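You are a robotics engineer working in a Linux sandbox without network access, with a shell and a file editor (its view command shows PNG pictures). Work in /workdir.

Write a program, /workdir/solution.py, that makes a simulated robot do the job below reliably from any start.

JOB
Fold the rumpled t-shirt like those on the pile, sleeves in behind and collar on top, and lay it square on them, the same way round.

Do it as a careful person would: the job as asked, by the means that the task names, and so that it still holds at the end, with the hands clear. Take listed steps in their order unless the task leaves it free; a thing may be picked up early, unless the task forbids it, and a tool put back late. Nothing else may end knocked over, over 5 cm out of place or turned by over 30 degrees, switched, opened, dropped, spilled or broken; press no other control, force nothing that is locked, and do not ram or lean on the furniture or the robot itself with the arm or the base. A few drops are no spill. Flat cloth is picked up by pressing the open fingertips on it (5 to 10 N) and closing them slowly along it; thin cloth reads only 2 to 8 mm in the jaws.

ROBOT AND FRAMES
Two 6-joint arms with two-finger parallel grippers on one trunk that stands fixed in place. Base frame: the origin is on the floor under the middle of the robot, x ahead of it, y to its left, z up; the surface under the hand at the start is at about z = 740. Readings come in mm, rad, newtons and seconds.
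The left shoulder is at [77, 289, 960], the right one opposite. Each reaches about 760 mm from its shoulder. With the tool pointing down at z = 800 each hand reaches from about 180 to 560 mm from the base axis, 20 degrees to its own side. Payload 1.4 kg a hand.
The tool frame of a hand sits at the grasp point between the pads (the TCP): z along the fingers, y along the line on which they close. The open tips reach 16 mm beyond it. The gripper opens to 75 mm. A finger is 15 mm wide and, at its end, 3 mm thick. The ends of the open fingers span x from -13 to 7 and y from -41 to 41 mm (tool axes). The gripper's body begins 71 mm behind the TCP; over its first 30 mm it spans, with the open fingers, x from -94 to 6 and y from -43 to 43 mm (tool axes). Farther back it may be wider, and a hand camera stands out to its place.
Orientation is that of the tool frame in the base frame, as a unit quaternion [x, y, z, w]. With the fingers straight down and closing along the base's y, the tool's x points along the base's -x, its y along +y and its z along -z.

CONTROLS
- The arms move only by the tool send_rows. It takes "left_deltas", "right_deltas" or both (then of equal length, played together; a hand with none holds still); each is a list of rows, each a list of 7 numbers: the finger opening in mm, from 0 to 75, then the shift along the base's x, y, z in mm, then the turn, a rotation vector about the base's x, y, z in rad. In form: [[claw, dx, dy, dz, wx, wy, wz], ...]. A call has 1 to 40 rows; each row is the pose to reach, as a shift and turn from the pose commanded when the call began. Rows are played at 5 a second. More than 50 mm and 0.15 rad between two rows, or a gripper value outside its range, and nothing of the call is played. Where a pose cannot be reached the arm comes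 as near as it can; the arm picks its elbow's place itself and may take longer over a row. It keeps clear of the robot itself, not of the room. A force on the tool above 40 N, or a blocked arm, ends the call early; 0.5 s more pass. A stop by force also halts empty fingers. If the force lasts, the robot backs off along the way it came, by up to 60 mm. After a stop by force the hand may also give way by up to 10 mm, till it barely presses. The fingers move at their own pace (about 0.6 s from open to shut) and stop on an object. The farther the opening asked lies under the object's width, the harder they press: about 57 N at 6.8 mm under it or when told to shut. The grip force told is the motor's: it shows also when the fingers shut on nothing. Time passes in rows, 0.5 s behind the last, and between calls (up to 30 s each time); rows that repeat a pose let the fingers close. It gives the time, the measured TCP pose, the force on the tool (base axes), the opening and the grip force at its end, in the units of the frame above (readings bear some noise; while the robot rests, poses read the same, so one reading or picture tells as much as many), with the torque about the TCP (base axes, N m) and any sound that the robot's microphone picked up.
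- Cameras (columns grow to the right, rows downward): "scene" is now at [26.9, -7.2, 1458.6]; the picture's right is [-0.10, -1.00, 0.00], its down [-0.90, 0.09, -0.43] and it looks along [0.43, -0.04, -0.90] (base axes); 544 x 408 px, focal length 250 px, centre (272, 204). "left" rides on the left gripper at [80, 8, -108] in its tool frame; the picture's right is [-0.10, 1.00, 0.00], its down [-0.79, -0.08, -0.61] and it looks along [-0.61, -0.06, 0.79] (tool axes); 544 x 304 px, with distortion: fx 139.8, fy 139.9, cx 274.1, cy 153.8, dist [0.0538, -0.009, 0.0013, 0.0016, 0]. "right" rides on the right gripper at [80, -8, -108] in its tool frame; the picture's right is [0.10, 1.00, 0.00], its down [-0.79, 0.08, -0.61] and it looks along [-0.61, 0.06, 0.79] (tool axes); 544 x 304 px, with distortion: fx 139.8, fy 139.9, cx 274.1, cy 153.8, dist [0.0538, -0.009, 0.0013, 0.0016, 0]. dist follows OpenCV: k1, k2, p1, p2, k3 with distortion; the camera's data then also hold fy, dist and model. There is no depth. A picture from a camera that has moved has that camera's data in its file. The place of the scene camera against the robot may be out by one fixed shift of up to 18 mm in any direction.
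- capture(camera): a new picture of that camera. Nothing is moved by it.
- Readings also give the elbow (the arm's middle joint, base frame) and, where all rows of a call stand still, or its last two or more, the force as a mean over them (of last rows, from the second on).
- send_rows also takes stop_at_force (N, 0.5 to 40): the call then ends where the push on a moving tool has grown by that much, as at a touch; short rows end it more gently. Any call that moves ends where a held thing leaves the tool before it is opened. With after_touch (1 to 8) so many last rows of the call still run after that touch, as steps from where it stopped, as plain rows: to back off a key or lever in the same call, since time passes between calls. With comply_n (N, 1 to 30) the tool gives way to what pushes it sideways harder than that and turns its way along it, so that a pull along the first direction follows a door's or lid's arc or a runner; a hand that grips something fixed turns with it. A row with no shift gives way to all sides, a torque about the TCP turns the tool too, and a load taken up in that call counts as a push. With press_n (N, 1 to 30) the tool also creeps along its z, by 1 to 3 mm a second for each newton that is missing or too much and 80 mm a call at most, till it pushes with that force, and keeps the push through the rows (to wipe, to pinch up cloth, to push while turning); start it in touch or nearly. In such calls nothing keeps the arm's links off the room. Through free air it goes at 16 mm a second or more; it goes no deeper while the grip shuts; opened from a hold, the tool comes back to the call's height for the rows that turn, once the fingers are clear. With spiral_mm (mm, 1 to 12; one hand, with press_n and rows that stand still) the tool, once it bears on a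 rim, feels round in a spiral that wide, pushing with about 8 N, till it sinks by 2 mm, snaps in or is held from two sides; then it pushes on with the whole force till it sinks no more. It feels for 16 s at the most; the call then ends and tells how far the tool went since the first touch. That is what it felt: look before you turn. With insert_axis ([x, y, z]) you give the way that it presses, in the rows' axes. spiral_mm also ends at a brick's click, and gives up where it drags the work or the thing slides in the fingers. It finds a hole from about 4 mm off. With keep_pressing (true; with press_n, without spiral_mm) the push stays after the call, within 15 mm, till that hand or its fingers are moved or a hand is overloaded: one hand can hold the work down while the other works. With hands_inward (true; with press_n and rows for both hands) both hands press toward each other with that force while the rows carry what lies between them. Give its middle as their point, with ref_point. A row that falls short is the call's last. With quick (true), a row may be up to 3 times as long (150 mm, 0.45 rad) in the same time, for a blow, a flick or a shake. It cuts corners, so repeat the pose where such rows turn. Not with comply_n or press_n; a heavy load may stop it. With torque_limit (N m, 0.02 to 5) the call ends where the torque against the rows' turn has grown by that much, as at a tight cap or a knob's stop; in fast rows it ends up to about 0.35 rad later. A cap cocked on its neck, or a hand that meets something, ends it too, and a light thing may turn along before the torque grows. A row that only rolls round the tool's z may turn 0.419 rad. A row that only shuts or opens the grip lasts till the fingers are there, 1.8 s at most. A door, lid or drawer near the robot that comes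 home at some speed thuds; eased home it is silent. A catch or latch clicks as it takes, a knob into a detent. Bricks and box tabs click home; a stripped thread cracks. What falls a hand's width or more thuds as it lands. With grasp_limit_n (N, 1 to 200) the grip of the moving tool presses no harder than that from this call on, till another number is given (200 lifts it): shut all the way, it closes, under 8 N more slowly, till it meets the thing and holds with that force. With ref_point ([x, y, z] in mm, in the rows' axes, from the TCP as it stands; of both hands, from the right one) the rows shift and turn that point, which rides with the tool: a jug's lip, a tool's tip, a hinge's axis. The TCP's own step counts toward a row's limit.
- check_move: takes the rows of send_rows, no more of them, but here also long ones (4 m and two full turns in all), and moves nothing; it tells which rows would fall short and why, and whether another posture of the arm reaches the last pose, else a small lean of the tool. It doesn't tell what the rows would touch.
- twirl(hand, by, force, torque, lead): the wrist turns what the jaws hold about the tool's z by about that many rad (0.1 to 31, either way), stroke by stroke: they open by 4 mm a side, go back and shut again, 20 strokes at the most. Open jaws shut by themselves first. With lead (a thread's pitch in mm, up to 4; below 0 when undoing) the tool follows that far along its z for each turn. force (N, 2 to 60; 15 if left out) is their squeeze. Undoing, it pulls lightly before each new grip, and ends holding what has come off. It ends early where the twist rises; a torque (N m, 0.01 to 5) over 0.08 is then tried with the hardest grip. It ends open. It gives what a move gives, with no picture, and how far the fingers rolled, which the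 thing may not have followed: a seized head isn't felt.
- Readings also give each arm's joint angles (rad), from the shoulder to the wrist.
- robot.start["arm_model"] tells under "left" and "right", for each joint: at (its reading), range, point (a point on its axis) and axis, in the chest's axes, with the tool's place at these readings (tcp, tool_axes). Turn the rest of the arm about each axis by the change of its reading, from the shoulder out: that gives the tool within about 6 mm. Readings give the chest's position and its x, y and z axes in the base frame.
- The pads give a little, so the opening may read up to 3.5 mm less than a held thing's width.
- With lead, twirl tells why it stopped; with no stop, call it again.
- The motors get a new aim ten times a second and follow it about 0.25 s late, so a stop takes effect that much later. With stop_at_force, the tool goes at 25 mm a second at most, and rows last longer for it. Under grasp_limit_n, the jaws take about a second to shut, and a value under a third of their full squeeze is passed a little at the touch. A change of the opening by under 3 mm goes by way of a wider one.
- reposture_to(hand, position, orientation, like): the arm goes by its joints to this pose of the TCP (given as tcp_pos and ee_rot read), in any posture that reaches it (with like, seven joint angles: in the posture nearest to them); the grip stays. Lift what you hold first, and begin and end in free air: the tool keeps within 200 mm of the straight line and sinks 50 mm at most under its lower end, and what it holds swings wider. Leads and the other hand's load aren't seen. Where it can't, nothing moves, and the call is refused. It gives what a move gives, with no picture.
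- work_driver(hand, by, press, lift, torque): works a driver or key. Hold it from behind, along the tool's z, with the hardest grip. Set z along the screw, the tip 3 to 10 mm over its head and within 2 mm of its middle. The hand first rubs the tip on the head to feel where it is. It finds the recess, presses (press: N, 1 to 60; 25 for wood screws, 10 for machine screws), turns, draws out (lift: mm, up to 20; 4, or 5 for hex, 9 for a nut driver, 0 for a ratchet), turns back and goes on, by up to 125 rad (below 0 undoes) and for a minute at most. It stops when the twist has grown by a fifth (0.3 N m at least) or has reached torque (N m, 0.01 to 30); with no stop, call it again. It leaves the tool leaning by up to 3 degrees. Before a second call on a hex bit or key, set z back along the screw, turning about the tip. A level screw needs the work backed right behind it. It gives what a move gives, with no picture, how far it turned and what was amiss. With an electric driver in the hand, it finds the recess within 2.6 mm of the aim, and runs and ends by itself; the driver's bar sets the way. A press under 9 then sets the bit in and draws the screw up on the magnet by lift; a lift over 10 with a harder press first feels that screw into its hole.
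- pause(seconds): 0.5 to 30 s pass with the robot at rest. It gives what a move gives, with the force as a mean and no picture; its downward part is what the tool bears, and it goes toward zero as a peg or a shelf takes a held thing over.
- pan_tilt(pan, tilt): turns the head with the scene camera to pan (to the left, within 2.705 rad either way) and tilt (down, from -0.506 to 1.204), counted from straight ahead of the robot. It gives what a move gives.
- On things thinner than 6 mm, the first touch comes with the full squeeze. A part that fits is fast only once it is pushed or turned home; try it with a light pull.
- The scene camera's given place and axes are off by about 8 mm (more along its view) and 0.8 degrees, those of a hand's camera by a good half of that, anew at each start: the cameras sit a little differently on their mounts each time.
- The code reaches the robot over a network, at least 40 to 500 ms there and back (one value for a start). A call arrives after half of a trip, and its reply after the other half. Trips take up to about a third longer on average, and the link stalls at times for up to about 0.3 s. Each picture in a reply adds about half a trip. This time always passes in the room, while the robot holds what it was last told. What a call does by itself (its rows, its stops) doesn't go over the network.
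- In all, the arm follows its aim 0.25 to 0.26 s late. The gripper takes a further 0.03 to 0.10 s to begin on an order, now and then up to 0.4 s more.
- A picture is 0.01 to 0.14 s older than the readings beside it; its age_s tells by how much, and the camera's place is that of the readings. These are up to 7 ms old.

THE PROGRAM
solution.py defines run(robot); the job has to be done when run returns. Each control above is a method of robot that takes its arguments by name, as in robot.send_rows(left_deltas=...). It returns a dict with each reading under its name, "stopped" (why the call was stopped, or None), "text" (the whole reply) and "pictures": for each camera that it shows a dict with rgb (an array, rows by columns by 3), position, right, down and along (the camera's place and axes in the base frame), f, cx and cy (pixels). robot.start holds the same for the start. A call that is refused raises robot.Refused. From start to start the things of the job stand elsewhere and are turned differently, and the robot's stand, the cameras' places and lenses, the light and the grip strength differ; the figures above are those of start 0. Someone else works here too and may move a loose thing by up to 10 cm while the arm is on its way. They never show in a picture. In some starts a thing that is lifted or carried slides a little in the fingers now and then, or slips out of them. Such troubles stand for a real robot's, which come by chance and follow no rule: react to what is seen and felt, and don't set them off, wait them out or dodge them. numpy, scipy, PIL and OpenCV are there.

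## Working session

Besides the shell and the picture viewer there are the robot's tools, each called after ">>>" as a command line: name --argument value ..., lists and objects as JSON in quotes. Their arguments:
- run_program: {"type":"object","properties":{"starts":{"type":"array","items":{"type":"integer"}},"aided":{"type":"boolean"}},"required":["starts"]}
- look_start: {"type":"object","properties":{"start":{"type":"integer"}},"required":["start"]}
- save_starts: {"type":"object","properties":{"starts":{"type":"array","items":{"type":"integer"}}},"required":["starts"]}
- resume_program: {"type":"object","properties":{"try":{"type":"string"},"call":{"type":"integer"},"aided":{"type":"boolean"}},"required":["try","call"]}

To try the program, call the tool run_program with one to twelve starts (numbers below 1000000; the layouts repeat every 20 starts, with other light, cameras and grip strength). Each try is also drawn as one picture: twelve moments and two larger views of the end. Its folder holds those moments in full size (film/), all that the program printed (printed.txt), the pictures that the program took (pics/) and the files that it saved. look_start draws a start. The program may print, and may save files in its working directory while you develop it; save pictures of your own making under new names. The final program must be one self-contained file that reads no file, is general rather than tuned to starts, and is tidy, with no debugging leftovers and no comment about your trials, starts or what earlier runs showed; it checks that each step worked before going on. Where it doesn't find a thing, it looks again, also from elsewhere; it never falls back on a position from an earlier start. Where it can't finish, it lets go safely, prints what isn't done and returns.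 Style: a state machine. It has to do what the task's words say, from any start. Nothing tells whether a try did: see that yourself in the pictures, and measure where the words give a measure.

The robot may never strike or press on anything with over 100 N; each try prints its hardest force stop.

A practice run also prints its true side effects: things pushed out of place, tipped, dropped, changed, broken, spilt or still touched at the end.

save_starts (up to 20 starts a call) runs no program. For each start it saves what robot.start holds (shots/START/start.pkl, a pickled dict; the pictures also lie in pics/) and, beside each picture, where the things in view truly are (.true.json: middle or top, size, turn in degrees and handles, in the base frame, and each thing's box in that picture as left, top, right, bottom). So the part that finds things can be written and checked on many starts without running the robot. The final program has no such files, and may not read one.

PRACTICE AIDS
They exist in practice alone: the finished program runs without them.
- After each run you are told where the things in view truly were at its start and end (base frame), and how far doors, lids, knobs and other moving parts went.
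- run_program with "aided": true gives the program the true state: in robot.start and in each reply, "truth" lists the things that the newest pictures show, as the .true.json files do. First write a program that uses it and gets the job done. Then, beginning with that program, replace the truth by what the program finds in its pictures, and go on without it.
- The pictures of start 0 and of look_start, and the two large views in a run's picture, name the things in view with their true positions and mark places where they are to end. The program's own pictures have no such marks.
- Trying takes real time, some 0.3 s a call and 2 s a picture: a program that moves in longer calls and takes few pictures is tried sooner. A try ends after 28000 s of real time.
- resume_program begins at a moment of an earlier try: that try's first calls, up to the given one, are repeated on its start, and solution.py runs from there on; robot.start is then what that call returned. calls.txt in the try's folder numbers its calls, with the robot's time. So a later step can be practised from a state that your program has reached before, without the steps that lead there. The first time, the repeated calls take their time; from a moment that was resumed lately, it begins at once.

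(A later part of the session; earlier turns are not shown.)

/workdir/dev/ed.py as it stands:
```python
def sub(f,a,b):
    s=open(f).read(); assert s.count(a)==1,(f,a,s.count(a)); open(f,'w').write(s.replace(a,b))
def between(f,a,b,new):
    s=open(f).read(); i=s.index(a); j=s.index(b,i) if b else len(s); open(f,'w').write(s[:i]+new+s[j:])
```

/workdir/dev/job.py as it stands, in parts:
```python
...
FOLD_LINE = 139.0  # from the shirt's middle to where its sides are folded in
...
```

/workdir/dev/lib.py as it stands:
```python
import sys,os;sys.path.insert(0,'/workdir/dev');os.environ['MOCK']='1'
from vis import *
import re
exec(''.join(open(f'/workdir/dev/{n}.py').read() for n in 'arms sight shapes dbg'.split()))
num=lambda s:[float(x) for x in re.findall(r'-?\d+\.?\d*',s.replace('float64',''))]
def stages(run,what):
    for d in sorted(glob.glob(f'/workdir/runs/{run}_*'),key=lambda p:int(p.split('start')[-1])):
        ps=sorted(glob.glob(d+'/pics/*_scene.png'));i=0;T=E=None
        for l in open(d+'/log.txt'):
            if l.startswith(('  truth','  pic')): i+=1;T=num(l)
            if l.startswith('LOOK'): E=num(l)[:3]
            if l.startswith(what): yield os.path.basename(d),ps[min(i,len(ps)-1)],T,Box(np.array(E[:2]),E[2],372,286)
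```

View /workdir/view/rp.png

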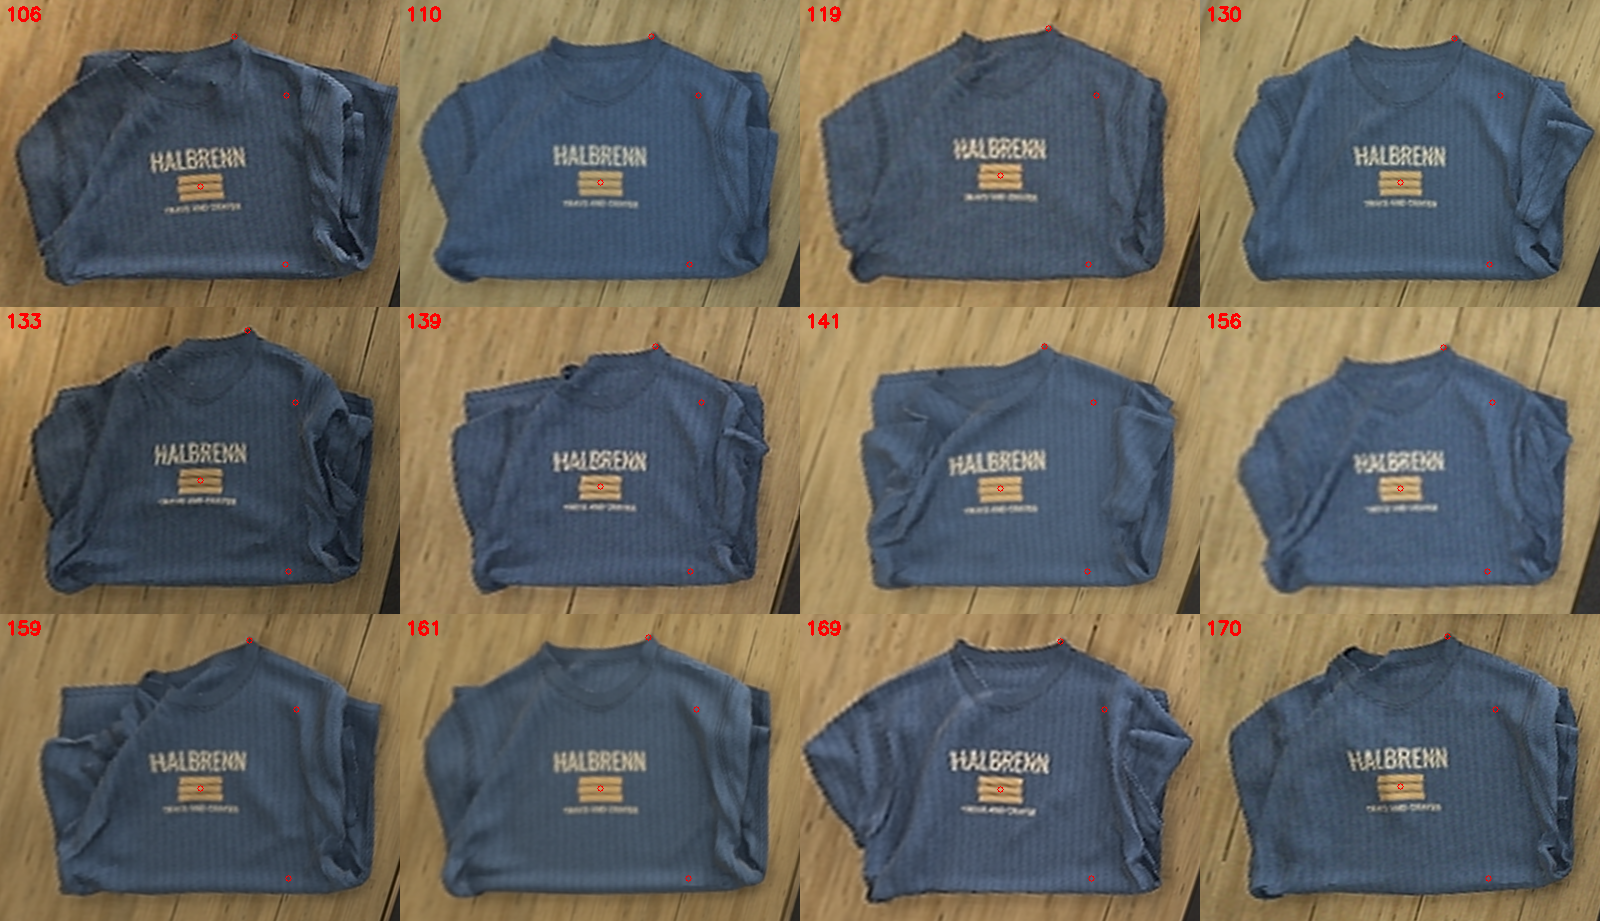

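```bash
cd /workdir; wc -l dev/{arms,sight,shapes,job}.py; cat dev/job.py
```

```text
  287 dev/arms.py
  159 dev/sight.py
  323 dev/shapes.py
  481 dev/job.py
 1250 total


# ---------------------------------------------------------------- skills

class Trouble(Exception):
    """A step did not come out as it should."""


@dataclass
class Pinch:
    spot: np.ndarray
    yaw: float
    opening: float = 60.0
    tilt: float = 0.0
    thickness: float = 1.9  # the least that the jaws must read
    inward: object = 0.0  # how much farther in to try again
    levelled: bool = False  # by the hand's picture: only fingertips that press alike gather all layers


class Skills:
    """Looking, pinching, carrying and pushing; places are given in the scene camera's plan view."""

    def __init__(self, robot):
        self.robot = robot
        self.arms = Arms(robot, robot.pan_tilt(pan=0.0, tilt=1.0))
        self.arms = Bot(robot, self.arms.reading)  # DEV
        self.offsets = Offsets()
        self.mounts = {hand: np.zeros(3) for hand in HANDS}
        self.view = self.pile = self.shirt = None

    def move(self, *steps, **options):
        if not self.arms.move(*steps, **options):
            raise Trouble(self.arms.reading["stopped"] or "an arm fell short")

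    def aim_at(self, hand, place, height):
        return at(place - self.offsets.get(hand, place), height)

    def place_of(self, hand):
        return self.arms.tip(hand)[:2] + self.offsets.get(hand, self.arms.tip(hand))

    def span(self):
        return float(np.linalg.norm(self.place_of("left") - self.place_of("right")))

    def shifted(self, hand, by, grip=None):
        return Aim(self.arms.tip(hand) + by, grip=grip, axes=self.arms.turn[hand])

    def holds(self, hand):
        return self.arms.grip[hand] == 0 and self.arms.opening(hand) > 1.3

    def carry(self, *steps, **options):
        self.move(*steps, **options)
        if not all(self.holds(hand) for hand in HANDS if hand in steps[0]):
            raise Trouble("the shirt slipped from a hand")

    def picture(self, camera="scene"):
        reply = self.robot.capture(camera=camera)
        self.arms.told(camera, reply)  # DEV
        picture = Picture(reply["pictures"][camera])
        if camera in HANDS:
            picture.place += self.arms.felt(camera)[1] @ self.mounts[camera]
        return picture

    def park(self, hands=HANDS):
        self.arms.move({h: Aim([230, 560 * SIDE[h], 1010.0], 0.3 * SIDE[h], 75) for h in hands}, speed=235)
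        self.arms.show('park', hands)  # DEV
        for hand in hands:
            if np.linalg.norm(self.arms.felt_tip(hand) - self.arms.tip(hand)) > 20:
                self.arms.adopt(hand)

    def find(self, what, finder):
        """What the finder makes of a view with the arms out of the way; the head is turned if need be."""
        self.park()
        for pan, tilt in ((0.0, 1.0), (-0.3, 0.95), (0.2, 1.1)):
            if pan:
                self.robot.pan_tilt(pan=pan, tilt=tilt)
            self.view = self.picture()
            if pan:
                self.robot.pan_tilt(pan=0.0, tilt=1.0)
            found = finder(self.view)
            if found is not None:
                return found
        raise Trouble(f"{what} is not in sight")

    def look(self):
        def pile_and_shirt(view):
            pile = find_pile(view, self.shirt)
            shirt = find_shirt(view, pile) if pile else None
            return None if shirt is None else (pile, shirt)

        self.pile, self.shirt = self.find("the pile or the shirt beside it", pile_and_shirt)
        print('LOOK', self.pile.centre, round(self.pile.yaw, 2), 't', self.arms.reading['time_s'])  # DEV

    def things_moved(self):
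        """Whether there is cloth now where the last look showed none."""
        before, now = depth_in(self.view.cloth_at(4)), self.picture()
        fresh = (now.plan(now.tint, 4, -1) > -0.15) & (before < -14) & (before > -110)
        print('  moved', fresh.sum() * CELL**2)  # DEV
        return fresh.sum() * CELL**2 > 1500

    def sight_hand(self, hand, picture, tip, learn):
        """How the hand lies, as its picture of the shirt tells it, or else as earlier pictures did."""
        guess = self.offsets.get(hand, tip)
        sighting = match_edges(picture, tip, depth_in(filled(self.shirt)), guess)
        print('  reg', hand[0], guess, sighting.offset if sighting else guess, float(bool(sighting)))  # DEV
        if sighting is None:
            return Sighting(guess, np.zeros((2, 2)), np.eye(3))
        if learn:
            self.offsets.add(hand, tip, sighting.offset, sighting.sureness)
        return sighting

    def pinch(self, pinches, press, learn=False, lift=35.0):
        """Pinches the shirt with both hands; gives where each stood when its fingers had shut."""
        arms = self.arms
        places = {h: self.aim_at(h, p.spot, 0)[:2] for h, p in pinches.items()}
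        levelling = {h: np.eye(3) for h in HANDS}

        def over(height, hands, wider=None, **step):
            return {**step, **{h: Aim(at(places[h], height),
                                      axes=level_axes(h, at(places[h], 10), pinches[h].yaw, pinches[h].tilt) @ levelling[h],
                                      grip=None if wider is None else min(75.0, pinches[h].opening + wider)) for h in hands}}

        self.move(over(130, HANDS, 0), over(55, HANDS), speed=235)
        if self.things_moved():
            self.move(over(130, HANDS))
            self.park()
            if self.things_moved():
                raise Trouble("something was moved while the hands were on their way")
            self.move(over(130, HANDS, 0), over(55, HANDS), speed=235)
        for hand in HANDS:
            tip = arms.felt_tip(hand)
            sighting = self.sight_hand(hand, self.picture(hand), tip, learn)
            creep = 8 * arms.turn[hand][:2, 2]  # leaning fingers go on this far as they press
            places[hand] = pinches[hand].spot - sighting.offset - (tip - arms.tip(hand))[:2] - creep
            if pinches[hand].levelled:
                slant = (sighting.turn @ arms.felt(hand)[1])[2, 1]
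                levelling[hand] = spin([np.clip(1.15 * slant, -0.13, 0.13), 0, 0])
                print('  slant', hand[0], round(math.degrees(slant), 1))  # DEV
        empty, caught = HANDS, {}
        for attempt in range(3):
            arms.move(over(40, empty, 12 * attempt), over(15, empty), speed=80)
            arms.show('press', empty)  # DEV
            self.shut_on_cloth(empty, press + 4 * attempt)
            arms.show('closed', empty)  # DEV
            caught.update({hand: self.place_of(hand) for hand in empty})
            self.move(over(lift, HANDS), speed=90)
            arms.show('up', empty)  # DEV
            empty = [hand for hand in HANDS if arms.opening(hand) < max(1.5, (1, 0.85, 0)[attempt] * pinches[hand].thickness)]
            if not empty:
                return caught
            arms.move(over(22, HANDS), over(22, empty, 12), speed=120)
            for hand in empty:
                places[hand] = places[hand] + pinches[hand].inward
        self.let_go()
        raise Trouble("the fingers caught too little cloth")

    def shut_on_cloth(self, hands, press):
        shut = {hand: Aim(grip=0) for hand in hands}
        if not self.arms.move({"rows": 10, **{hand: Aim() for hand in hands}}, {"rows": 8, **shut},
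                              press_n=press, insert_axis=[0, 0, -1]):
            self.move(shut)
        for hand in hands:
            self.arms.adopt(hand)

    def draw_out(self, hands, span):
        """Lifts the cloth clear of the table and lays it out toward the robot, beside the pile."""
        middle = max(0.0, self.pile.corners()[:, 1].max() + 330)

        def step(x, height, span=span, **more):
            tips = within_reach({h: at([x, middle + SIDE[h] * span / 2], height) for h in hands})
            return {**more, **{h: Aim(tips[h], 0.0) for h in hands}}

        self.carry(step(560, 250, min(span, 400)), step(540, 500, min(span, 420)), step(560, 725), step(630, 720, speed=150))
        self.arms.show('top')  # DEV
        self.carry(step(710, 630), step(760, 530), step(780, 475), step(690, 440), step(500, 300), step(370, 140),
                   step(300, 45), step(285, 22, speed=120), speed=210)

    def shake(self, direction):
        """Shakes the hanging shirt, so that a sleeve that lies on its upper edge drops."""
        jerks = [[*(out * direction), up] for out, up in ((50, 0), (-40, 0), (50, 0), (-40, -40), (0, 25), (0, -40), (0, 0), (0, 0))]
        pose = self.arms.row(HANDS)
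        self.arms.send([{h: (tip + jerk, axes, grip) for h, (tip, axes, grip) in pose.items()} for jerk in jerks], quick=True)

    def let_go(self, hands=HANDS, sweep=None):
        """Opens the fingers just off the cloth and draws them out of it, each hand sideways by its sweep."""
        sweep = sweep or dict.fromkeys(hands, (0, 0))
        self.arms.move({h: Aim(grip=24) for h in hands},
                       {"speed": 110, **{h: self.shifted(h, [*sweep[h], 13]) for h in hands}},
                       {h: self.shifted(h, [*sweep[h], 65], 60) for h in hands})

    def push_pile(self, stroke):
        """Slides the pile with the straight edge of the right hand's shut fingers, just clear of the table."""
        def step(share, gap, height, speed=110.0):
            place, facing = stroke.finger(self.pile, share, gap)
            tip = self.aim_at("right", place, height)
            return {"speed": speed, "right": Aim(tip, within_roll("right", tip, facing), 4)}

        print('STROKE', stroke.side, int(stroke.ahead), round(stroke.slant, 2), int(stroke.way), '->', stroke.pile_after(self.pile).centre, round(stroke.pile_after(self.pile).yaw, 2))  # DEV
        if stroke.lack_of_room(self.pile).max() > 60:
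            raise Trouble("the pile's side is out of reach")
        height = 19 if stroke.side > 0 else 14  # an arm that draws in sags more
        if self.arms.move(step(0, 45, 150, 235), step(0, 45, 55, 200), step(0, 40, height, 70)):
            self.arms.show('push0', ['right'])  # DEV
            height = np.clip(height + TABLE_Z + 11 - self.arms.felt_tip("right")[2], 8, height)
            self.arms.move(step(0, 32, height), *[step(share, -4 if stroke.side > 0 else -10, height) for share in np.linspace(0, 1, 7)])
            self.arms.show('push1', ['right'])  # DEV
            back = 30 * toward(stroke.finger(self.pile, 1, 0)[1])
            back[0] = max(back[0], 240 - self.arms.tip("right")[0])
            self.arms.move({"right": Aim(self.arms.tip("right") + [*back, 10])})
            self.pile = stroke.pile_after(self.pile)
        self.arms.move({"right": Aim(self.arms.tip("right") + [10, 0, 140])})


# ---------------------------------------------------------------- the job

HALVED_YAW = -1.32  # the shirt folded once lies with its collar to the right, where both hands reach its near side
WORK_Y, WORK_YAW = -338.0, -1.0  # both hands reach over the pile when it stands so
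FOLD_LINE = 139.0  # from the shirt's middle to where its sides are folded in
HIDDEN_OVERHANG = np.array([0, 0, 17, 4])  # how much of it the slanting view hides at each of the pile's edges
MAX_SETBACKS = 4


class Laying:
    """How the hands lay the hanging shirt on the pile, in the pile's frame; each view of the result corrects it."""

    def __init__(self, halved):
        self.print_aim = 10 + 0.5 * (halved.print_ahead - 149)  # centres a longer or shorter shirt on the pile
        self.along = -108 - 0.35 * halved.print_ahead  # where the left hand ends
        self.inward = 16.0  # how far in from the near edge the hands end
        self.turn = 0.0
        self.lag = 15.0  # how far the far side is laid behind the near one
        self.wider = np.array([12.0, 11.0])  # how much farther out the far edge is to lie, at the fold and at the shoulder

    def errors(self, packet):
        """How far the packet lies too far ahead, and as much of its turn as the hands may take back."""
        ahead = 0.0 if packet.shift is None else packet.shift[0] + 0.25 * packet.shear - self.print_aim
        return ahead, self.turn - np.clip(self.turn - (packet.collar + 1) / 320, -0.07, 0.055)

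    def fault(self, packet):
        """By how many mm the worst of the packet's measures is out of bounds."""
        ahead, turned = self.errors(packet)
        return max(np.abs(packet.far - 1).max() - 11, packet.beyond.max() - 14, packet.shoulder - 180,
                   abs(packet.shear) - 19, abs(ahead) - 8, 320 * abs(turned) - 13)

    def correct(self, packet):
        ahead, turned = self.errors(packet)
        shear, shoulder = packet.shear + 200 * turned, packet.shoulder + 130 * turned - ahead
        self.along = np.clip(self.along - np.clip(ahead, -35, 35), -215, -125)
        self.inward = min(self.inward + 0.7 * np.clip(packet.beyond[3] - 6, 0, 20), 34)
        self.turn -= turned
        self.lag = np.clip(self.lag + max(shoulder - 168, 0.8 * (shear - np.clip(shear, -6, 8))), -5, 55)
        self.wider -= 0.7 * np.clip(packet.far - [1, 1 + 180 * turned], -35, 35)


class Job(Skills):
    """Each state is a method that does one step, checks it and gives the next state."""

    def __init__(self, robot):
        super().__init__(robot)
        self.home = None  # where the pile belongs, while it stands elsewhere
        self.halved = None
        self.taut = None  # how far apart the hands hold the shirt taut
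        self.laid = False
        self.setbacks = 0

    def survey(self):
        self.look()
        for hand in HANDS:
            self.mounts[hand] += mount_error(self.picture(hand), hand, *self.arms.felt(hand))
        print('mounts', self.mounts)  # DEV
        return self.spread

    def spread(self):
        """Lifts the shirt by the corners of its hem and draws it out flat toward the robot."""
        spots = hem_spots(self.view, self.shirt)
        if spots is None:
            raise Trouble("the hem's corners do not show")
        self.pinch({h: Pinch(p, bearing(h, p), inward=10 * unit(self.shirt.mean(axis=0) - p)) for h, p in spots.items()},
                   press=7, learn=True)
        self.draw_out(HANDS, 446)
        self.let_go()
        sights = {h: (self.picture(h), self.arms.felt_tip(h)) for h in HANDS}
        self.arms.move({h: self.shifted(h, [10, 0, 70]) for h in HANDS})
        self.look()
        for hand, sight in sights.items():
            self.sight_hand(hand, *sight, learn=True)
        return self.take_seams

    def take_seams(self):
        """Lifts the spread shirt by both seams, where its fold is to be."""
        spots = waist_spots(self.view, self.shirt)
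        if spots is None:
            raise Trouble("the shirt does not lie spread")
        caught = self.pinch({"left": Pinch(spots["left"], 0.0), "right": Pinch(spots["right"], 0.3)}, press=7)
        middle = (self.arms.tip("left") + self.arms.tip("right"))[:2] / 2
        self.taut = np.linalg.norm(caught["left"] - caught["right"]) + 18
        self.carry({h: Aim(at(middle + [0, SIDE[h] * self.taut / 2], 415), 0.15 - 0.15 * SIDE[h]) for h in HANDS}, speed=200)
        return self.halve

    def halve(self):
        """Lays the hanging shirt down folded once, the hem's half underneath; laying it twice draws out its pleats."""
        end = Box(np.array([255.0, 266.0]), HALVED_YAW - 0.08, 0, 0)

        def both(rest, height, tilt=0.0, **step):
            yaw = HALVED_YAW - 0.01 + 0.1 * rest / 455
            near = end.point(rest, -50 * max(0.0, (rest - 180) / 275) ** 2)
            left, right = within_reach({"left": at(near + self.taut * across(toward(yaw)), height),
                                        "right": at(near, height)}).values()
            # the left wrist rolls so that it does not prop the collar's half up, yet keeps its body off the cloth
            left_yaw = bearing("left", left) - np.interp(height, [100, 280, 400], [1.5, 1.75, 1.35])
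            right_yaw = max(yaw + 0.3, bearing("right", right) - 1.6)
            return {**step, "left": Aim(left, left_yaw),
                    "right": Aim(right, axes=tool_axes(right_yaw, tilt, 1.75)) if tilt else Aim(right, right_yaw)}

        for lift in ([], [both(80, 80, 0.65), both(210, 230, 0.45)]):
            self.carry(*lift, both(330, 420), both(455, 400, speed=150), {"rows": 2}, speed=200)
            self.arms.show('hang')  # DEV
            print('hang span', self.taut)  # DEV
            self.carry(both(440, 355), both(385, 295), both(280, 255, 0.3), both(165, 180, 0.45), both(68, 92, 0.6),
                       both(22, 46, 0.65), both(0, 22, 0.65, speed=100))
            self.picture(); print('LAY', 'ab'[bool(lift)], *[np.int_(self.arms.felt_tip(h)) for h in HANDS], int(self.taut))  # DEV
        self.let_go()
        self.arms.move({"left": self.shifted("left", [10, 0, 65]), "right": self.shifted("right", [20, -110, 20])})
        self.move({"right": Aim([300, -100, 950], -0.3)})
        self.look()
        return self.fetch_pile

    def fetch_pile(self):
        """Slides and turns the pile to where both hands reach over it."""
        for _ in range(6):
            self.halved = find_halved(self.view, self.shirt, HALVED_YAW)
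            if self.halved is None:
                raise Trouble("the shirt does not lie folded once")
            self.home = self.home or self.pile
            goal = replace(self.home, centre=np.array([np.clip(self.home.centre[0] + 30, 490, 540), WORK_Y]), yaw=WORK_YAW)
            if np.all(np.abs([*(self.pile.centre - goal.centre), wrap(self.pile.yaw - goal.yaw)]) < [45, 36, 0.17]):
                return self.take_up
            self.push_pile(plan_stroke(self.pile, goal))
            self.look()
        raise Trouble("the pile does not come within reach")

    def take_up(self):
        """Lifts both layers by the line where the near side folds in, at the fold and at the shoulder."""
        fold, away = self.halved.fold, across(toward(HALVED_YAW))
        ahead = 277 - np.clip(1.5 * (self.halved.print_ahead - 155), 0, 25)  # the hem's layer must reach this far
        aside = np.clip(0.7 * (self.halved.collar_tip[1] + NECK_HALF), -14, 16)
        self.pinch({"left": Pinch(fold.point(24, 6 + 0.3 * aside - FOLD_LINE), fold.yaw, opening=66, tilt=0.55, thickness=2.6),
                    "right": Pinch(fold.point(ahead, aside - 6 - FOLD_LINE), fold.yaw, opening=75, tilt=0.08,
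                                   thickness=4.7, inward=-14 * toward(fold.yaw), levelled=True)}, press=11, lift=70)
        self.carry(*[{h: Aim(at(self.arms.tip(h)[:2] + out * away, height)) for h in HANDS}
                     for out, height in ((60, 250), (100, 490))])
        self.taut = self.span() + 8
        self.shake(away)
        pile = find_pile(self.picture())
        print('REFIND', pile and (pile.centre - self.pile.centre, round(pile.yaw - self.pile.yaw, 2)))  # DEV
        if pile and np.linalg.norm(pile.centre - self.pile.centre) > 25:
            self.pile = pile
        return self.lay_on_pile

    def lay_on_pile(self):
        """Trails the far side out over the pile and comes back over it, so that both sides end up behind.

        The hands let go only once the camera shows the shirt square on the pile; else they lift it and lay it anew.
        """
        yaw, laying = self.pile.yaw, Laying(self.halved)

        def both(out, height, skew=0.0, **step):
            low = height < 100
            frame = Box(self.pile.point(0, 100 * laying.turn), yaw + laying.turn, 0, 0)
            along = laying.along + (laying.lag if low else -laying.lag) / 2
            places = {"left": frame.point(along, out - FOLD_LINE + skew - 3),
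                      "right": frame.point(along + self.taut, out - FOLD_LINE - skew + 12)}
            tips = {h: self.aim_at(h, places[h], PILE_HEIGHT + height - 3 * (h == "right")) for h in HANDS}
            left, right = within_reach(tips).values()
            return {**step, "left": Aim(left, axes=leaning_axes("left", left, yaw, yaw + 0.15, 0.8)) if low else Aim(left, yaw),
                    "right": Aim(right, axes=leaning_axes("right", right, yaw, yaw + 1.4, 1.05 if low else 0.6))}

        self.carry(both(25, 510), {"rows": 2}, speed=170)
        for leeway in (0, 0, 4, 7, math.inf):
            self.arms.show('hang')  # DEV
            high = 252 + np.clip(2.2 * laying.wider.mean() - laying.inward, -70, 70)
            skew = np.clip(laying.wider[0] - laying.wider[1], -30, 30)
            self.carry(both(25, 460), both(115, 325, skew / 2), both(365, high, skew), speed=200)
            self.carry(both(232, 232), both(10 + laying.inward, 40, speed=170), both(laying.inward, 26, speed=100), speed=200)
            self.arms.show('laid')  # DEV
            packet = find_packet(self.picture(), self.pile)
            if packet is None:
                raise Trouble("the shirt does not show on the pile")
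            print('PACKET', packet, 'with', round(laying.along), round(laying.inward), laying.wider, round(laying.turn, 3), round(laying.lag))  # DEV
            if laying.fault(packet) < leeway:
                break
            laying.correct(packet)
            self.carry(both(60, 200), both(100, 400), both(25, 510), {"rows": 2})
        out = -across(toward(yaw))
        self.let_go(sweep={h: out * np.clip((self.arms.tip(h)[0] - 278) / -out[0], 0, 40) for h in HANDS})
        self.laid = True
        self.picture('left'); self.picture('right')  # DEV
        self.arms.move({h: self.shifted(h, [20, 10, 70]) for h in HANDS}, {"left": Aim([330, 0, 980], -0.5)})
        return self.inspect

    def inspect(self):
        packet = self.find("the pile", lambda view: find_packet(view, self.pile))
        print('FINAL', packet)  # DEV
        overhang = max(0, *packet.beyond + HIDDEN_OVERHANG)
        print(f"The shirt lies on the pile, its collar {abs(packet.collar)} mm off the middle "
              f"and at most {overhang:.0f} mm over the edges.")
        if packet.shift is None or max(*np.abs(packet.shift) - 10, *np.abs(packet.far), overhang, abs(packet.collar)) > 25:
            print("Not done: it does not lie neatly.")
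        return self.return_pile

    def return_pile(self):
        """Slides the pile back to where it stood."""
        stack = find_stack(self.view, self.pile) if self.laid else self.pile
        middle, twist = stack.local(self.pile.centre), self.pile.yaw - stack.yaw
        goal = replace(self.home, centre=self.home.centre - [4, 11], yaw=self.home.yaw - 0.05)  # the lowest shirt lags
        for _ in range(6):
            if np.linalg.norm(self.pile.centre - goal.centre) < 35 and abs(wrap(self.pile.yaw - goal.yaw)) < 0.33:
                self.home = None
                return None if self.laid else self.take_stock
            self.push_pile(plan_stroke(self.pile, goal))
            if self.laid:
                stack = self.find("the pile", lambda view: find_stack(view, self.pile))
                self.pile = replace(self.pile, centre=stack.point(*middle), yaw=stack.yaw + twist)
            else:
                self.look()
            print('STACK', self.pile.centre, round(self.pile.yaw, 2), int(stack.length), int(stack.width), 'home', self.home.centre, round(self.home.yaw, 2))  # DEV
        raise Trouble("the pile does not go back to its place")

    def after_setback(self, state):
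        """The state to go on with when this one has failed."""
        self.setbacks += 1
        if state == self.give_up:
            return None
        if self.setbacks <= 2 and state in (self.halve, self.lay_on_pile) and all(map(self.holds, HANDS)):
            return state
        return self.put_down if self.setbacks <= MAX_SETBACKS + 2 else self.give_up

    def put_down(self):
        """Frees the empty hands, lays out what the others still hold, and lets go."""
        holding = [hand for hand in HANDS if self.holds(hand)]
        empty = [hand for hand in HANDS if hand not in holding]
        if empty:
            self.arms.move({h: Aim(grip=60) for h in empty},
                           {h: Aim(np.maximum(self.arms.tip(h), at([260, -600], 200))) for h in empty})
            self.park(empty)
        if holding:
            if self.setbacks <= MAX_SETBACKS + 1:
                self.draw_out(holding, 0.0 if empty else self.span())
            self.let_go(holding)
        return self.inspect if self.laid else self.take_stock

    def take_stock(self):
        """Goes on from the way the shirt lies now."""
        self.look()
        if self.setbacks <= MAX_SETBACKS and find_halved(self.view, self.shirt, HALVED_YAW):
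            return self.fetch_pile
        if self.home:
            return self.return_pile
        if self.setbacks > MAX_SETBACKS:
            return self.give_up
        return self.take_seams if waist_spots(self.view, self.shirt) else self.spread

    def give_up(self):
        if not self.laid:
            print("Not done: the shirt is not folded and laid on the pile.")
        if self.home:
            print("Not done: the pile is not back in its place.")
        self.arms.move({h: Aim(grip=75) for h in HANDS})
        self.park()


def run(robot):
    variant(robot)  # DEV
    job = Job(robot)
    state = job.survey
    while state:
        try:
            state = state()
        except (Trouble, robot.Refused) as trouble:
            print('FAIL', state.__name__, trouble)  # DEV
            print(f"{state.__name__}: {trouble}")
            state = job.after_setback(state)
```

```bash
cd /workdir; cat dev/fin.sh; cat dev/meas.py; cat dev/e043.py; ls runs | tail -30
```

```text
cd /workdir; cat dev/arms.py dev/sight.py dev/shapes.py dev/job.py | grep -v '# DEV$' > solution.py; python3 dev/mock.py 16; wc -l solution.py; grep -n "DEV\|print(" solution.py; awk 'length>135{print FILENAME": "NR": "length}' solution.py
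# meas.py RUN: the view after letting go, rectified at the packet's edge height in the pile's frame; green = pile, yellow = +-25 mm
from lib import *
ims=[]
for d in sorted(glob.glob(f'/workdir/runs/{sys.argv[1]}_*'),key=lambda p:int(p.split('start')[-1])):
    ps=sorted(glob.glob(d+'/pics/*_scene.png'));pile=None;last=None
    for p in ps[2:]:
        pic=Picture(load(p));q=find_pile(pic)
        if q is not None and q.yaw<-0.7:
            s=find_shirt(pic,q)
            if s is not None and find_halved(pic,s,-1.32) is not None: pile=q;H=find_halved(pic,s,-1.32)
        if pile is not None:
            st=find_stack(pic,pile)
            if st is not None and np.linalg.norm(st.centre-pile.point(-35,0))<35: last=p
    pic=Picture(load(last));S=0.8;a,b=np.meshgrid(np.arange(240,-260,-1/S),np.arange(200,-200,-1/S),indexing='ij')
    xy=pile.centre+a[...,None]*toward(pile.yaw)+b[...,None]*across(toward(pile.yaw))
    im=cv2.remap(cv2.imread(last),np.float32(pic.pixels(np.dstack([xy,np.full(a.shape,796.)]))),None,cv2.INTER_CUBIC)
    for m,c in((0,(0,255,0)),(25,(0,255,255)),(-25,(0,255,255))):
        cv2.rectangle(im,(int((200-143-m)*S),int((240-186-m)*S)),(int((200+143+m)*S),int((240+186+m)*S)),c,1)
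    cv2.putText(im,'%s pf %d L %d'%(d[-3:],H.print_ahead,H.collar_tip[0]),(5,15),0,0.5,(0,0,0));ims.append(im)
cv2.imwrite('/workdir/view/meas.png',tile(ims,4))
import numpy as np
# start: middle, hem far, hem near, near sleeve, far sleeve, neck, pile centre, turn
E={160:[487,-529,629,-477,602,-531,563,-461,508,-582,666,-526,504,-538,-89],
161:[416,-546,496,-497,500,-541,511,-519,471,-568,612,-551,451,-557,-89],
162:[424,-551,536,-542,548,-592,474,-482,519,-605,608,-529,442,-557,-83],
163:[394,-502,524,-490,502,-568,468,-483,465,-536,576,-490,407,-501,-89],
164:[488,-536,609,-519,581,-549,581,-513,536,-578,666,-542,514,-542,-94],
165:[429,-532,529,-467,557,-528,499,-484,473,-569,602,-462,457,-528,-71],
166:[396,-525,553,-401,480,-480,474,-457,419,-548,573,-518,428,-527,-85],
167:[464,-485,587,-450,603,-490,516,-403,505,-526,647,-503,487,-494,-90],
168:[446,-540,558,-509,591,-589,515,-481,514,-572,629,-532,464,-541,-85],
169:[448,-495,545,-545,569,-604,479,-615,543,-520,623,-502,467,-494,-94],
170:[377,-424,403,-471,466,-405,432,-360,451,-472,572,-457,421,-437,-96],
171:[450,-549,567,-490,575,-566,466,-487,523,-560,644,-531,468,-551,-81]}
if __name__=='__main__':
  for k,v in E.items():
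    a=np.radians(v[-1]+90);R=np.array([[np.cos(a),np.sin(a)],[-np.sin(a),np.cos(a)]]);P=np.int_(np.round((np.reshape(v[:12],(6,2))-v[12:14])@R.T))
    print(k,*[f'{n} {p}' for n,p in zip(('mid','hemF','hemN','slvN','slvF','neck'),P)])
042_start157
042_start158
042_start159
043_start160
043_start161
043_start162
043_start163
043_start164
043_start165
043_start166
043_start167
043_start168
043_start169
043_start170
043_start171
044_start150
045_start150
046_start150
047_start106
047_start110
047_start119
047_start130
047_start133
047_start139
047_start141
047_start156
047_start159
047_start161
047_start169
047_start170
```

```bash
cd /workdir/dev; python3 - <<'E'
from ed import *
sub('job.py','aside - 6 - FOLD_LINE','aside + 3 - FOLD_LINE')
sub('job.py','/ 320, -0.07, 0.055)','/ 320, -0.085, 0.055)')
E
cd ..; sh dev/fin.sh; cp solution.py dev/solution048.py; cp dev/job.py dev/job048.py; cat dev/sight.py
```

```text
The shirt lies on the pile, its collar 20 mm off the middle and at most 25 mm over the edges.
Not done: it does not lie neatly.
TIME 174.70000000000002
1220 solution.py
563:def find_print(picture, height, within):
574:def footprint(picture, height):
582:    found = outlines(footprint(picture, PILE_HEIGHT), 50000)
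584:        found += outlines(footprint(picture, PILE_HEIGHT) & (depth_in(filled(shirt)) < -10), 50000)
590:        middle = find_print(picture, PILE_HEIGHT, box.corners(-30))
620:    chest = find_print(picture, 4, shirt)
637:    middle = None if chest is None else find_print(picture, 4, chest[:, 0])
656:    depth, middle = depth_in(filled(shirt)), find_print(picture, 8, shirt)
682:    found = outlines(footprint(picture, PACKET_HEIGHT), 30000)
690:    middle = find_print(picture, PACKET_HEIGHT, Box(pile.point(-PRINT_BACK, 0), pile.yaw, 220, 220).corners())
714:    middle = find_print(picture, PACKET_HEIGHT, box.corners(-25))
1146:        print(f"The shirt lies on the pile, its collar {abs(packet.collar)} mm off the middle "
1149:            print("Not done: it does not lie neatly.")
1205:            print("Not done: the shirt is not folded and laid on the pile.")
1207:            print("Not done: the pile is not back in its place.")
1219:            print(f"{state.__name__}: {trouble}")
solution.py: 957: 137


# ---------------------------------------------------------------- sight

CELL = 2.0  # mm per cell of a plan view
PLAN_LOW, PLAN_HIGH = np.array([100.0, -900.0]), np.array([1000.0, 900.0])
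PLAN = np.stack(np.meshgrid(*(np.arange(a, b, CELL) for a, b in zip(PLAN_LOW, PLAN_HIGH)), indexing="ij"), -1)

# The open fingers as the left hand's camera sees them against the tool's y-z plane
FINGER_OUTLINES = np.array([[[-64, -40], [-54, -18], [-48, 0], [-45.5, 24], [-42.5, 24], [-35, 0], [-27, -40]],
                            [[30, -40], [34, 0], [40, 25], [44.5, 25], [48, 0], [52, -20], [62, -40]]])


def across(v):
    """The vector turned a quarter to the left."""
    v = np.asarray(v, float)
    return np.stack([-v[..., 1], v[..., 0]], -1)


def disc(radius):
    return cv2.getStructuringElement(cv2.MORPH_ELLIPSE, (2 * round(radius) + 1,) * 2)


def sample(plan, points):
    cells = (np.asarray(points, float) - PLAN_LOW) / CELL
    return map_coordinates(plan, cells.reshape(-1, 2).T, float, order=1, mode="nearest").reshape(cells.shape[:-1])


def depth_in(mask):
    """For each cell how far it lies inside the mask, in mm; outside it is negative."""
    inside, outside = (cv2.distanceTransform(np.uint8(m), cv2.DIST_L2, cv2.DIST_MASK_PRECISE) for m in (mask, ~mask))
    return cv2.GaussianBlur(CELL * np.where(mask, inside - 0.5, 0.5 - outside), (0, 0), 1.0)


def filled(polygon):
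    cells = np.int32(np.round(16 * (np.asarray(polygon) - PLAN_LOW)[:, ::-1] / CELL))
    return cv2.fillPoly(np.zeros(PLAN.shape[:2], np.uint8), [cells], 1, shift=4) > 0


def outlines(mask, least_area):
    """The outlines in a plan view, anticlockwise from above, the largest first."""
    found = cv2.findContours(np.uint8(mask), cv2.RETR_EXTERNAL, cv2.CHAIN_APPROX_NONE)[0]
    found = sorted((c for c in found if cv2.contourArea(c) * CELL**2 > least_area), key=cv2.contourArea, reverse=True)
    return [PLAN_LOW + CELL * c[:, 0, ::-1] for c in found]


class Picture:
    """A camera's picture, with what is cloth and what is bare table in it."""

    def __init__(self, data):
        self.rgb = np.asarray(data["rgb"])
        self.place = np.array(data["position"], float)
        self.axes = np.array([data["right"], data["down"], data["along"]], float).T
        self.lens = np.array([[data["f"], 0, data["cx"] - 0.5], [0, data.get("fy", data["f"]), data["cy"] - 0.5], [0, 0, 1]])
        self.distortion = np.array(data.get("dist", np.zeros(5)), float)
        colour = cv2.GaussianBlur(np.float32(self.rgb), (0, 0), 0.7) + 8
        tint = np.log(colour[..., 2] / colour[..., 0])
        lit = tint[colour.max(axis=2) >= min(60, np.median(colour))]
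        wood, bluest = np.percentile(lit, [10, 99.3])
        self.tint = tint - max(np.median(lit[lit > bluest - 0.2]), wood + 0.7)  # 0 on cloth, about -0.85 on wood
        self.light = colour.mean(axis=2)
        sure = cv2.morphologyEx(np.uint8((self.tint > -0.22) & (self.light < 220)), cv2.MORPH_OPEN, np.ones((2, 2)))
        self.cloth = np.where(cv2.dilate(sure, disc(3)), self.tint + 0.5, -0.4).astype(np.float32)

    def rays(self, pixels):
        flat = cv2.undistortPoints(np.float64(pixels).reshape(-1, 1, 2), self.lens, self.distortion)[:, 0]
        return np.column_stack([flat, np.ones(len(flat))]) @ self.axes.T

    def pixels(self, points):
        seen = np.float64((points - self.place) @ self.axes).reshape(-1, 3)
        found = cv2.projectPoints(seen, np.zeros(3), np.zeros(3), self.lens, self.distortion)[0]
        return found.reshape(*np.shape(points)[:-1], 2)

    def plan(self, image, height, beyond=0):
        """An image of the scene camera as seen from straight above, true for things at this height."""
        seen = (np.dstack([PLAN, np.full(PLAN.shape[:2], TABLE_Z + height)]) - self.place) @ self.axes @ self.lens.T
        pixels = np.float32(seen[..., :2] / np.maximum(seen[..., 2:], 1.0))
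        return cv2.remap(image, pixels, None, cv2.INTER_LINEAR, borderValue=beyond)

    def cloth_at(self, height):
        return self.plan(self.cloth, height, -1) > 0

    def cloth_edges(self):
        """The pixels where cloth ends on bare table, and for each a pixel just outside."""
        found = cv2.findContours(np.uint8(self.cloth > 0), cv2.RETR_EXTERNAL, cv2.CHAIN_APPROX_NONE)[0]
        edges, outside = [np.zeros((0, 2))], [np.zeros((0, 2))]
        for line in (np.float64(c[:, 0]) for c in found if len(c) > 60):
            along = np.roll(line, -3, 0) - np.roll(line, 3, 0)
            out = across(along) / np.maximum(np.linalg.norm(along, axis=1, keepdims=True), 1)
            tint, light = (map_coordinates(m, (line + 5 * out).T[::-1], order=1) for m in (self.tint, self.light))
            bare = (tint < -0.68) & (light > 65)
            edges.append((line + 0.5 * out)[bare])
            outside.append((line + 2 * out)[bare])
        return np.vstack(edges), np.vstack(outside)


def hit(origin, rays, height):
    """Where rays come down to a height over the table."""
    return origin[:2] + rays[:, :2] * ((origin[2] - TABLE_Z - height) / np.maximum(-rays[:, 2:], 1e-3))


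def mount_error(picture, hand, tcp, axes):
    """How far a hand's camera sits from its given place, in tool axes, told from the outline of the open fingers."""
    edge, outward = [], []
    for corners in FINGER_OUTLINES:
        for a, b in zip(corners, corners[1:]):
            edge += [a + t * (b - a) for t in np.linspace(0.1, 0.9, 4)]
            outward += [unit(across(b - a))] * 4
    edge, outward = (np.insert(np.array(p) * [SIDE[hand], 1], 0, 0, axis=1) @ axes.T for p in (edge, outward))
    bright = np.log(cv2.GaussianBlur(np.float32(picture.rgb), (0, 0), 0.7).max(axis=2) + 8)

    def contrast(shifts):
        points = tcp + edge - (shifts @ axes.T)[:, None]
        outer, inner = (map_coordinates(bright, picture.pixels(points + way * outward).T[::-1], order=1) for way in (1, -1))
        return np.tanh(3 * (outer - inner)).mean(axis=0)

    best = np.zeros(3)
    for steps in (np.arange(-12, 13, 2.0), np.arange(-2, 2.1, 0.5)):
        shifts = best + np.array(list(product(steps, repeat=3)))
        best = shifts[np.argmax(contrast(shifts))]
    return best if contrast(best[None])[0] > 0.3 else np.zeros(3)


@dataclass
class Sighting:
    """How a hand truly lies, against its readings."""
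    offset: np.ndarray  # of the fingertips in the plan view
    sureness: np.ndarray  # the inverse covariance of the offset
    turn: np.ndarray


def match_edges(picture, tip, depth, guess):
    """The sighting that makes the cloth's edges in a hand's picture match a plan view, if there is one."""
    edges, outside = (p[::3] for p in picture.cloth_edges())
    if len(edges) < 12:
        return None
    rays = picture.rays(edges)
    out = hit(picture.place, picture.rays(outside), 0) - hit(picture.place, rays, 0)
    slope = np.sum(out * rays[:, :2], axis=1) / np.maximum(np.linalg.norm(out, axis=1), 1e-6) / -rays[:, 2]
    points = hit(picture.place, rays, 4)
    away = np.linalg.norm(points - tip[:2], axis=1)
    near = (away < 480) & (np.abs(sample(depth, points + guess)) < 55)
    if near.sum() < 12:
        return None
    rays, doubt = rays[near], (2.5 + away / 50 + np.maximum(10 * slope, -3 * slope))[near]

    def misses(p):
        turn = spin(p[3:])
        return sample(depth, hit(tip + p[:3] + turn @ (picture.place - tip), rays @ turn.T, 4)) / doubt

    def costs(p):
        miss = misses(p)
        return np.concatenate([0.6 * miss / (1 + (miss / 2) ** 2) ** 0.25, (p - first) / [14, 14, 4, 0.055, 0.055, 0.04]])

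    first = np.concatenate([guess, np.zeros(4)])
    fit = least_squares(costs, first, x_scale=[5, 5, 5, 0.03, 0.03, 0.03], max_nfev=25)
    sureness = np.linalg.inv(np.linalg.inv(fit.jac.T @ fit.jac)[:2, :2]) - np.eye(2) / 14.5**2
    matching = np.mean(np.abs(misses(fit.x)) < 1.5)
    return Sighting(fit.x[:2], sureness, spin(fit.x[3:])) if matching >= 0.75 else None
```

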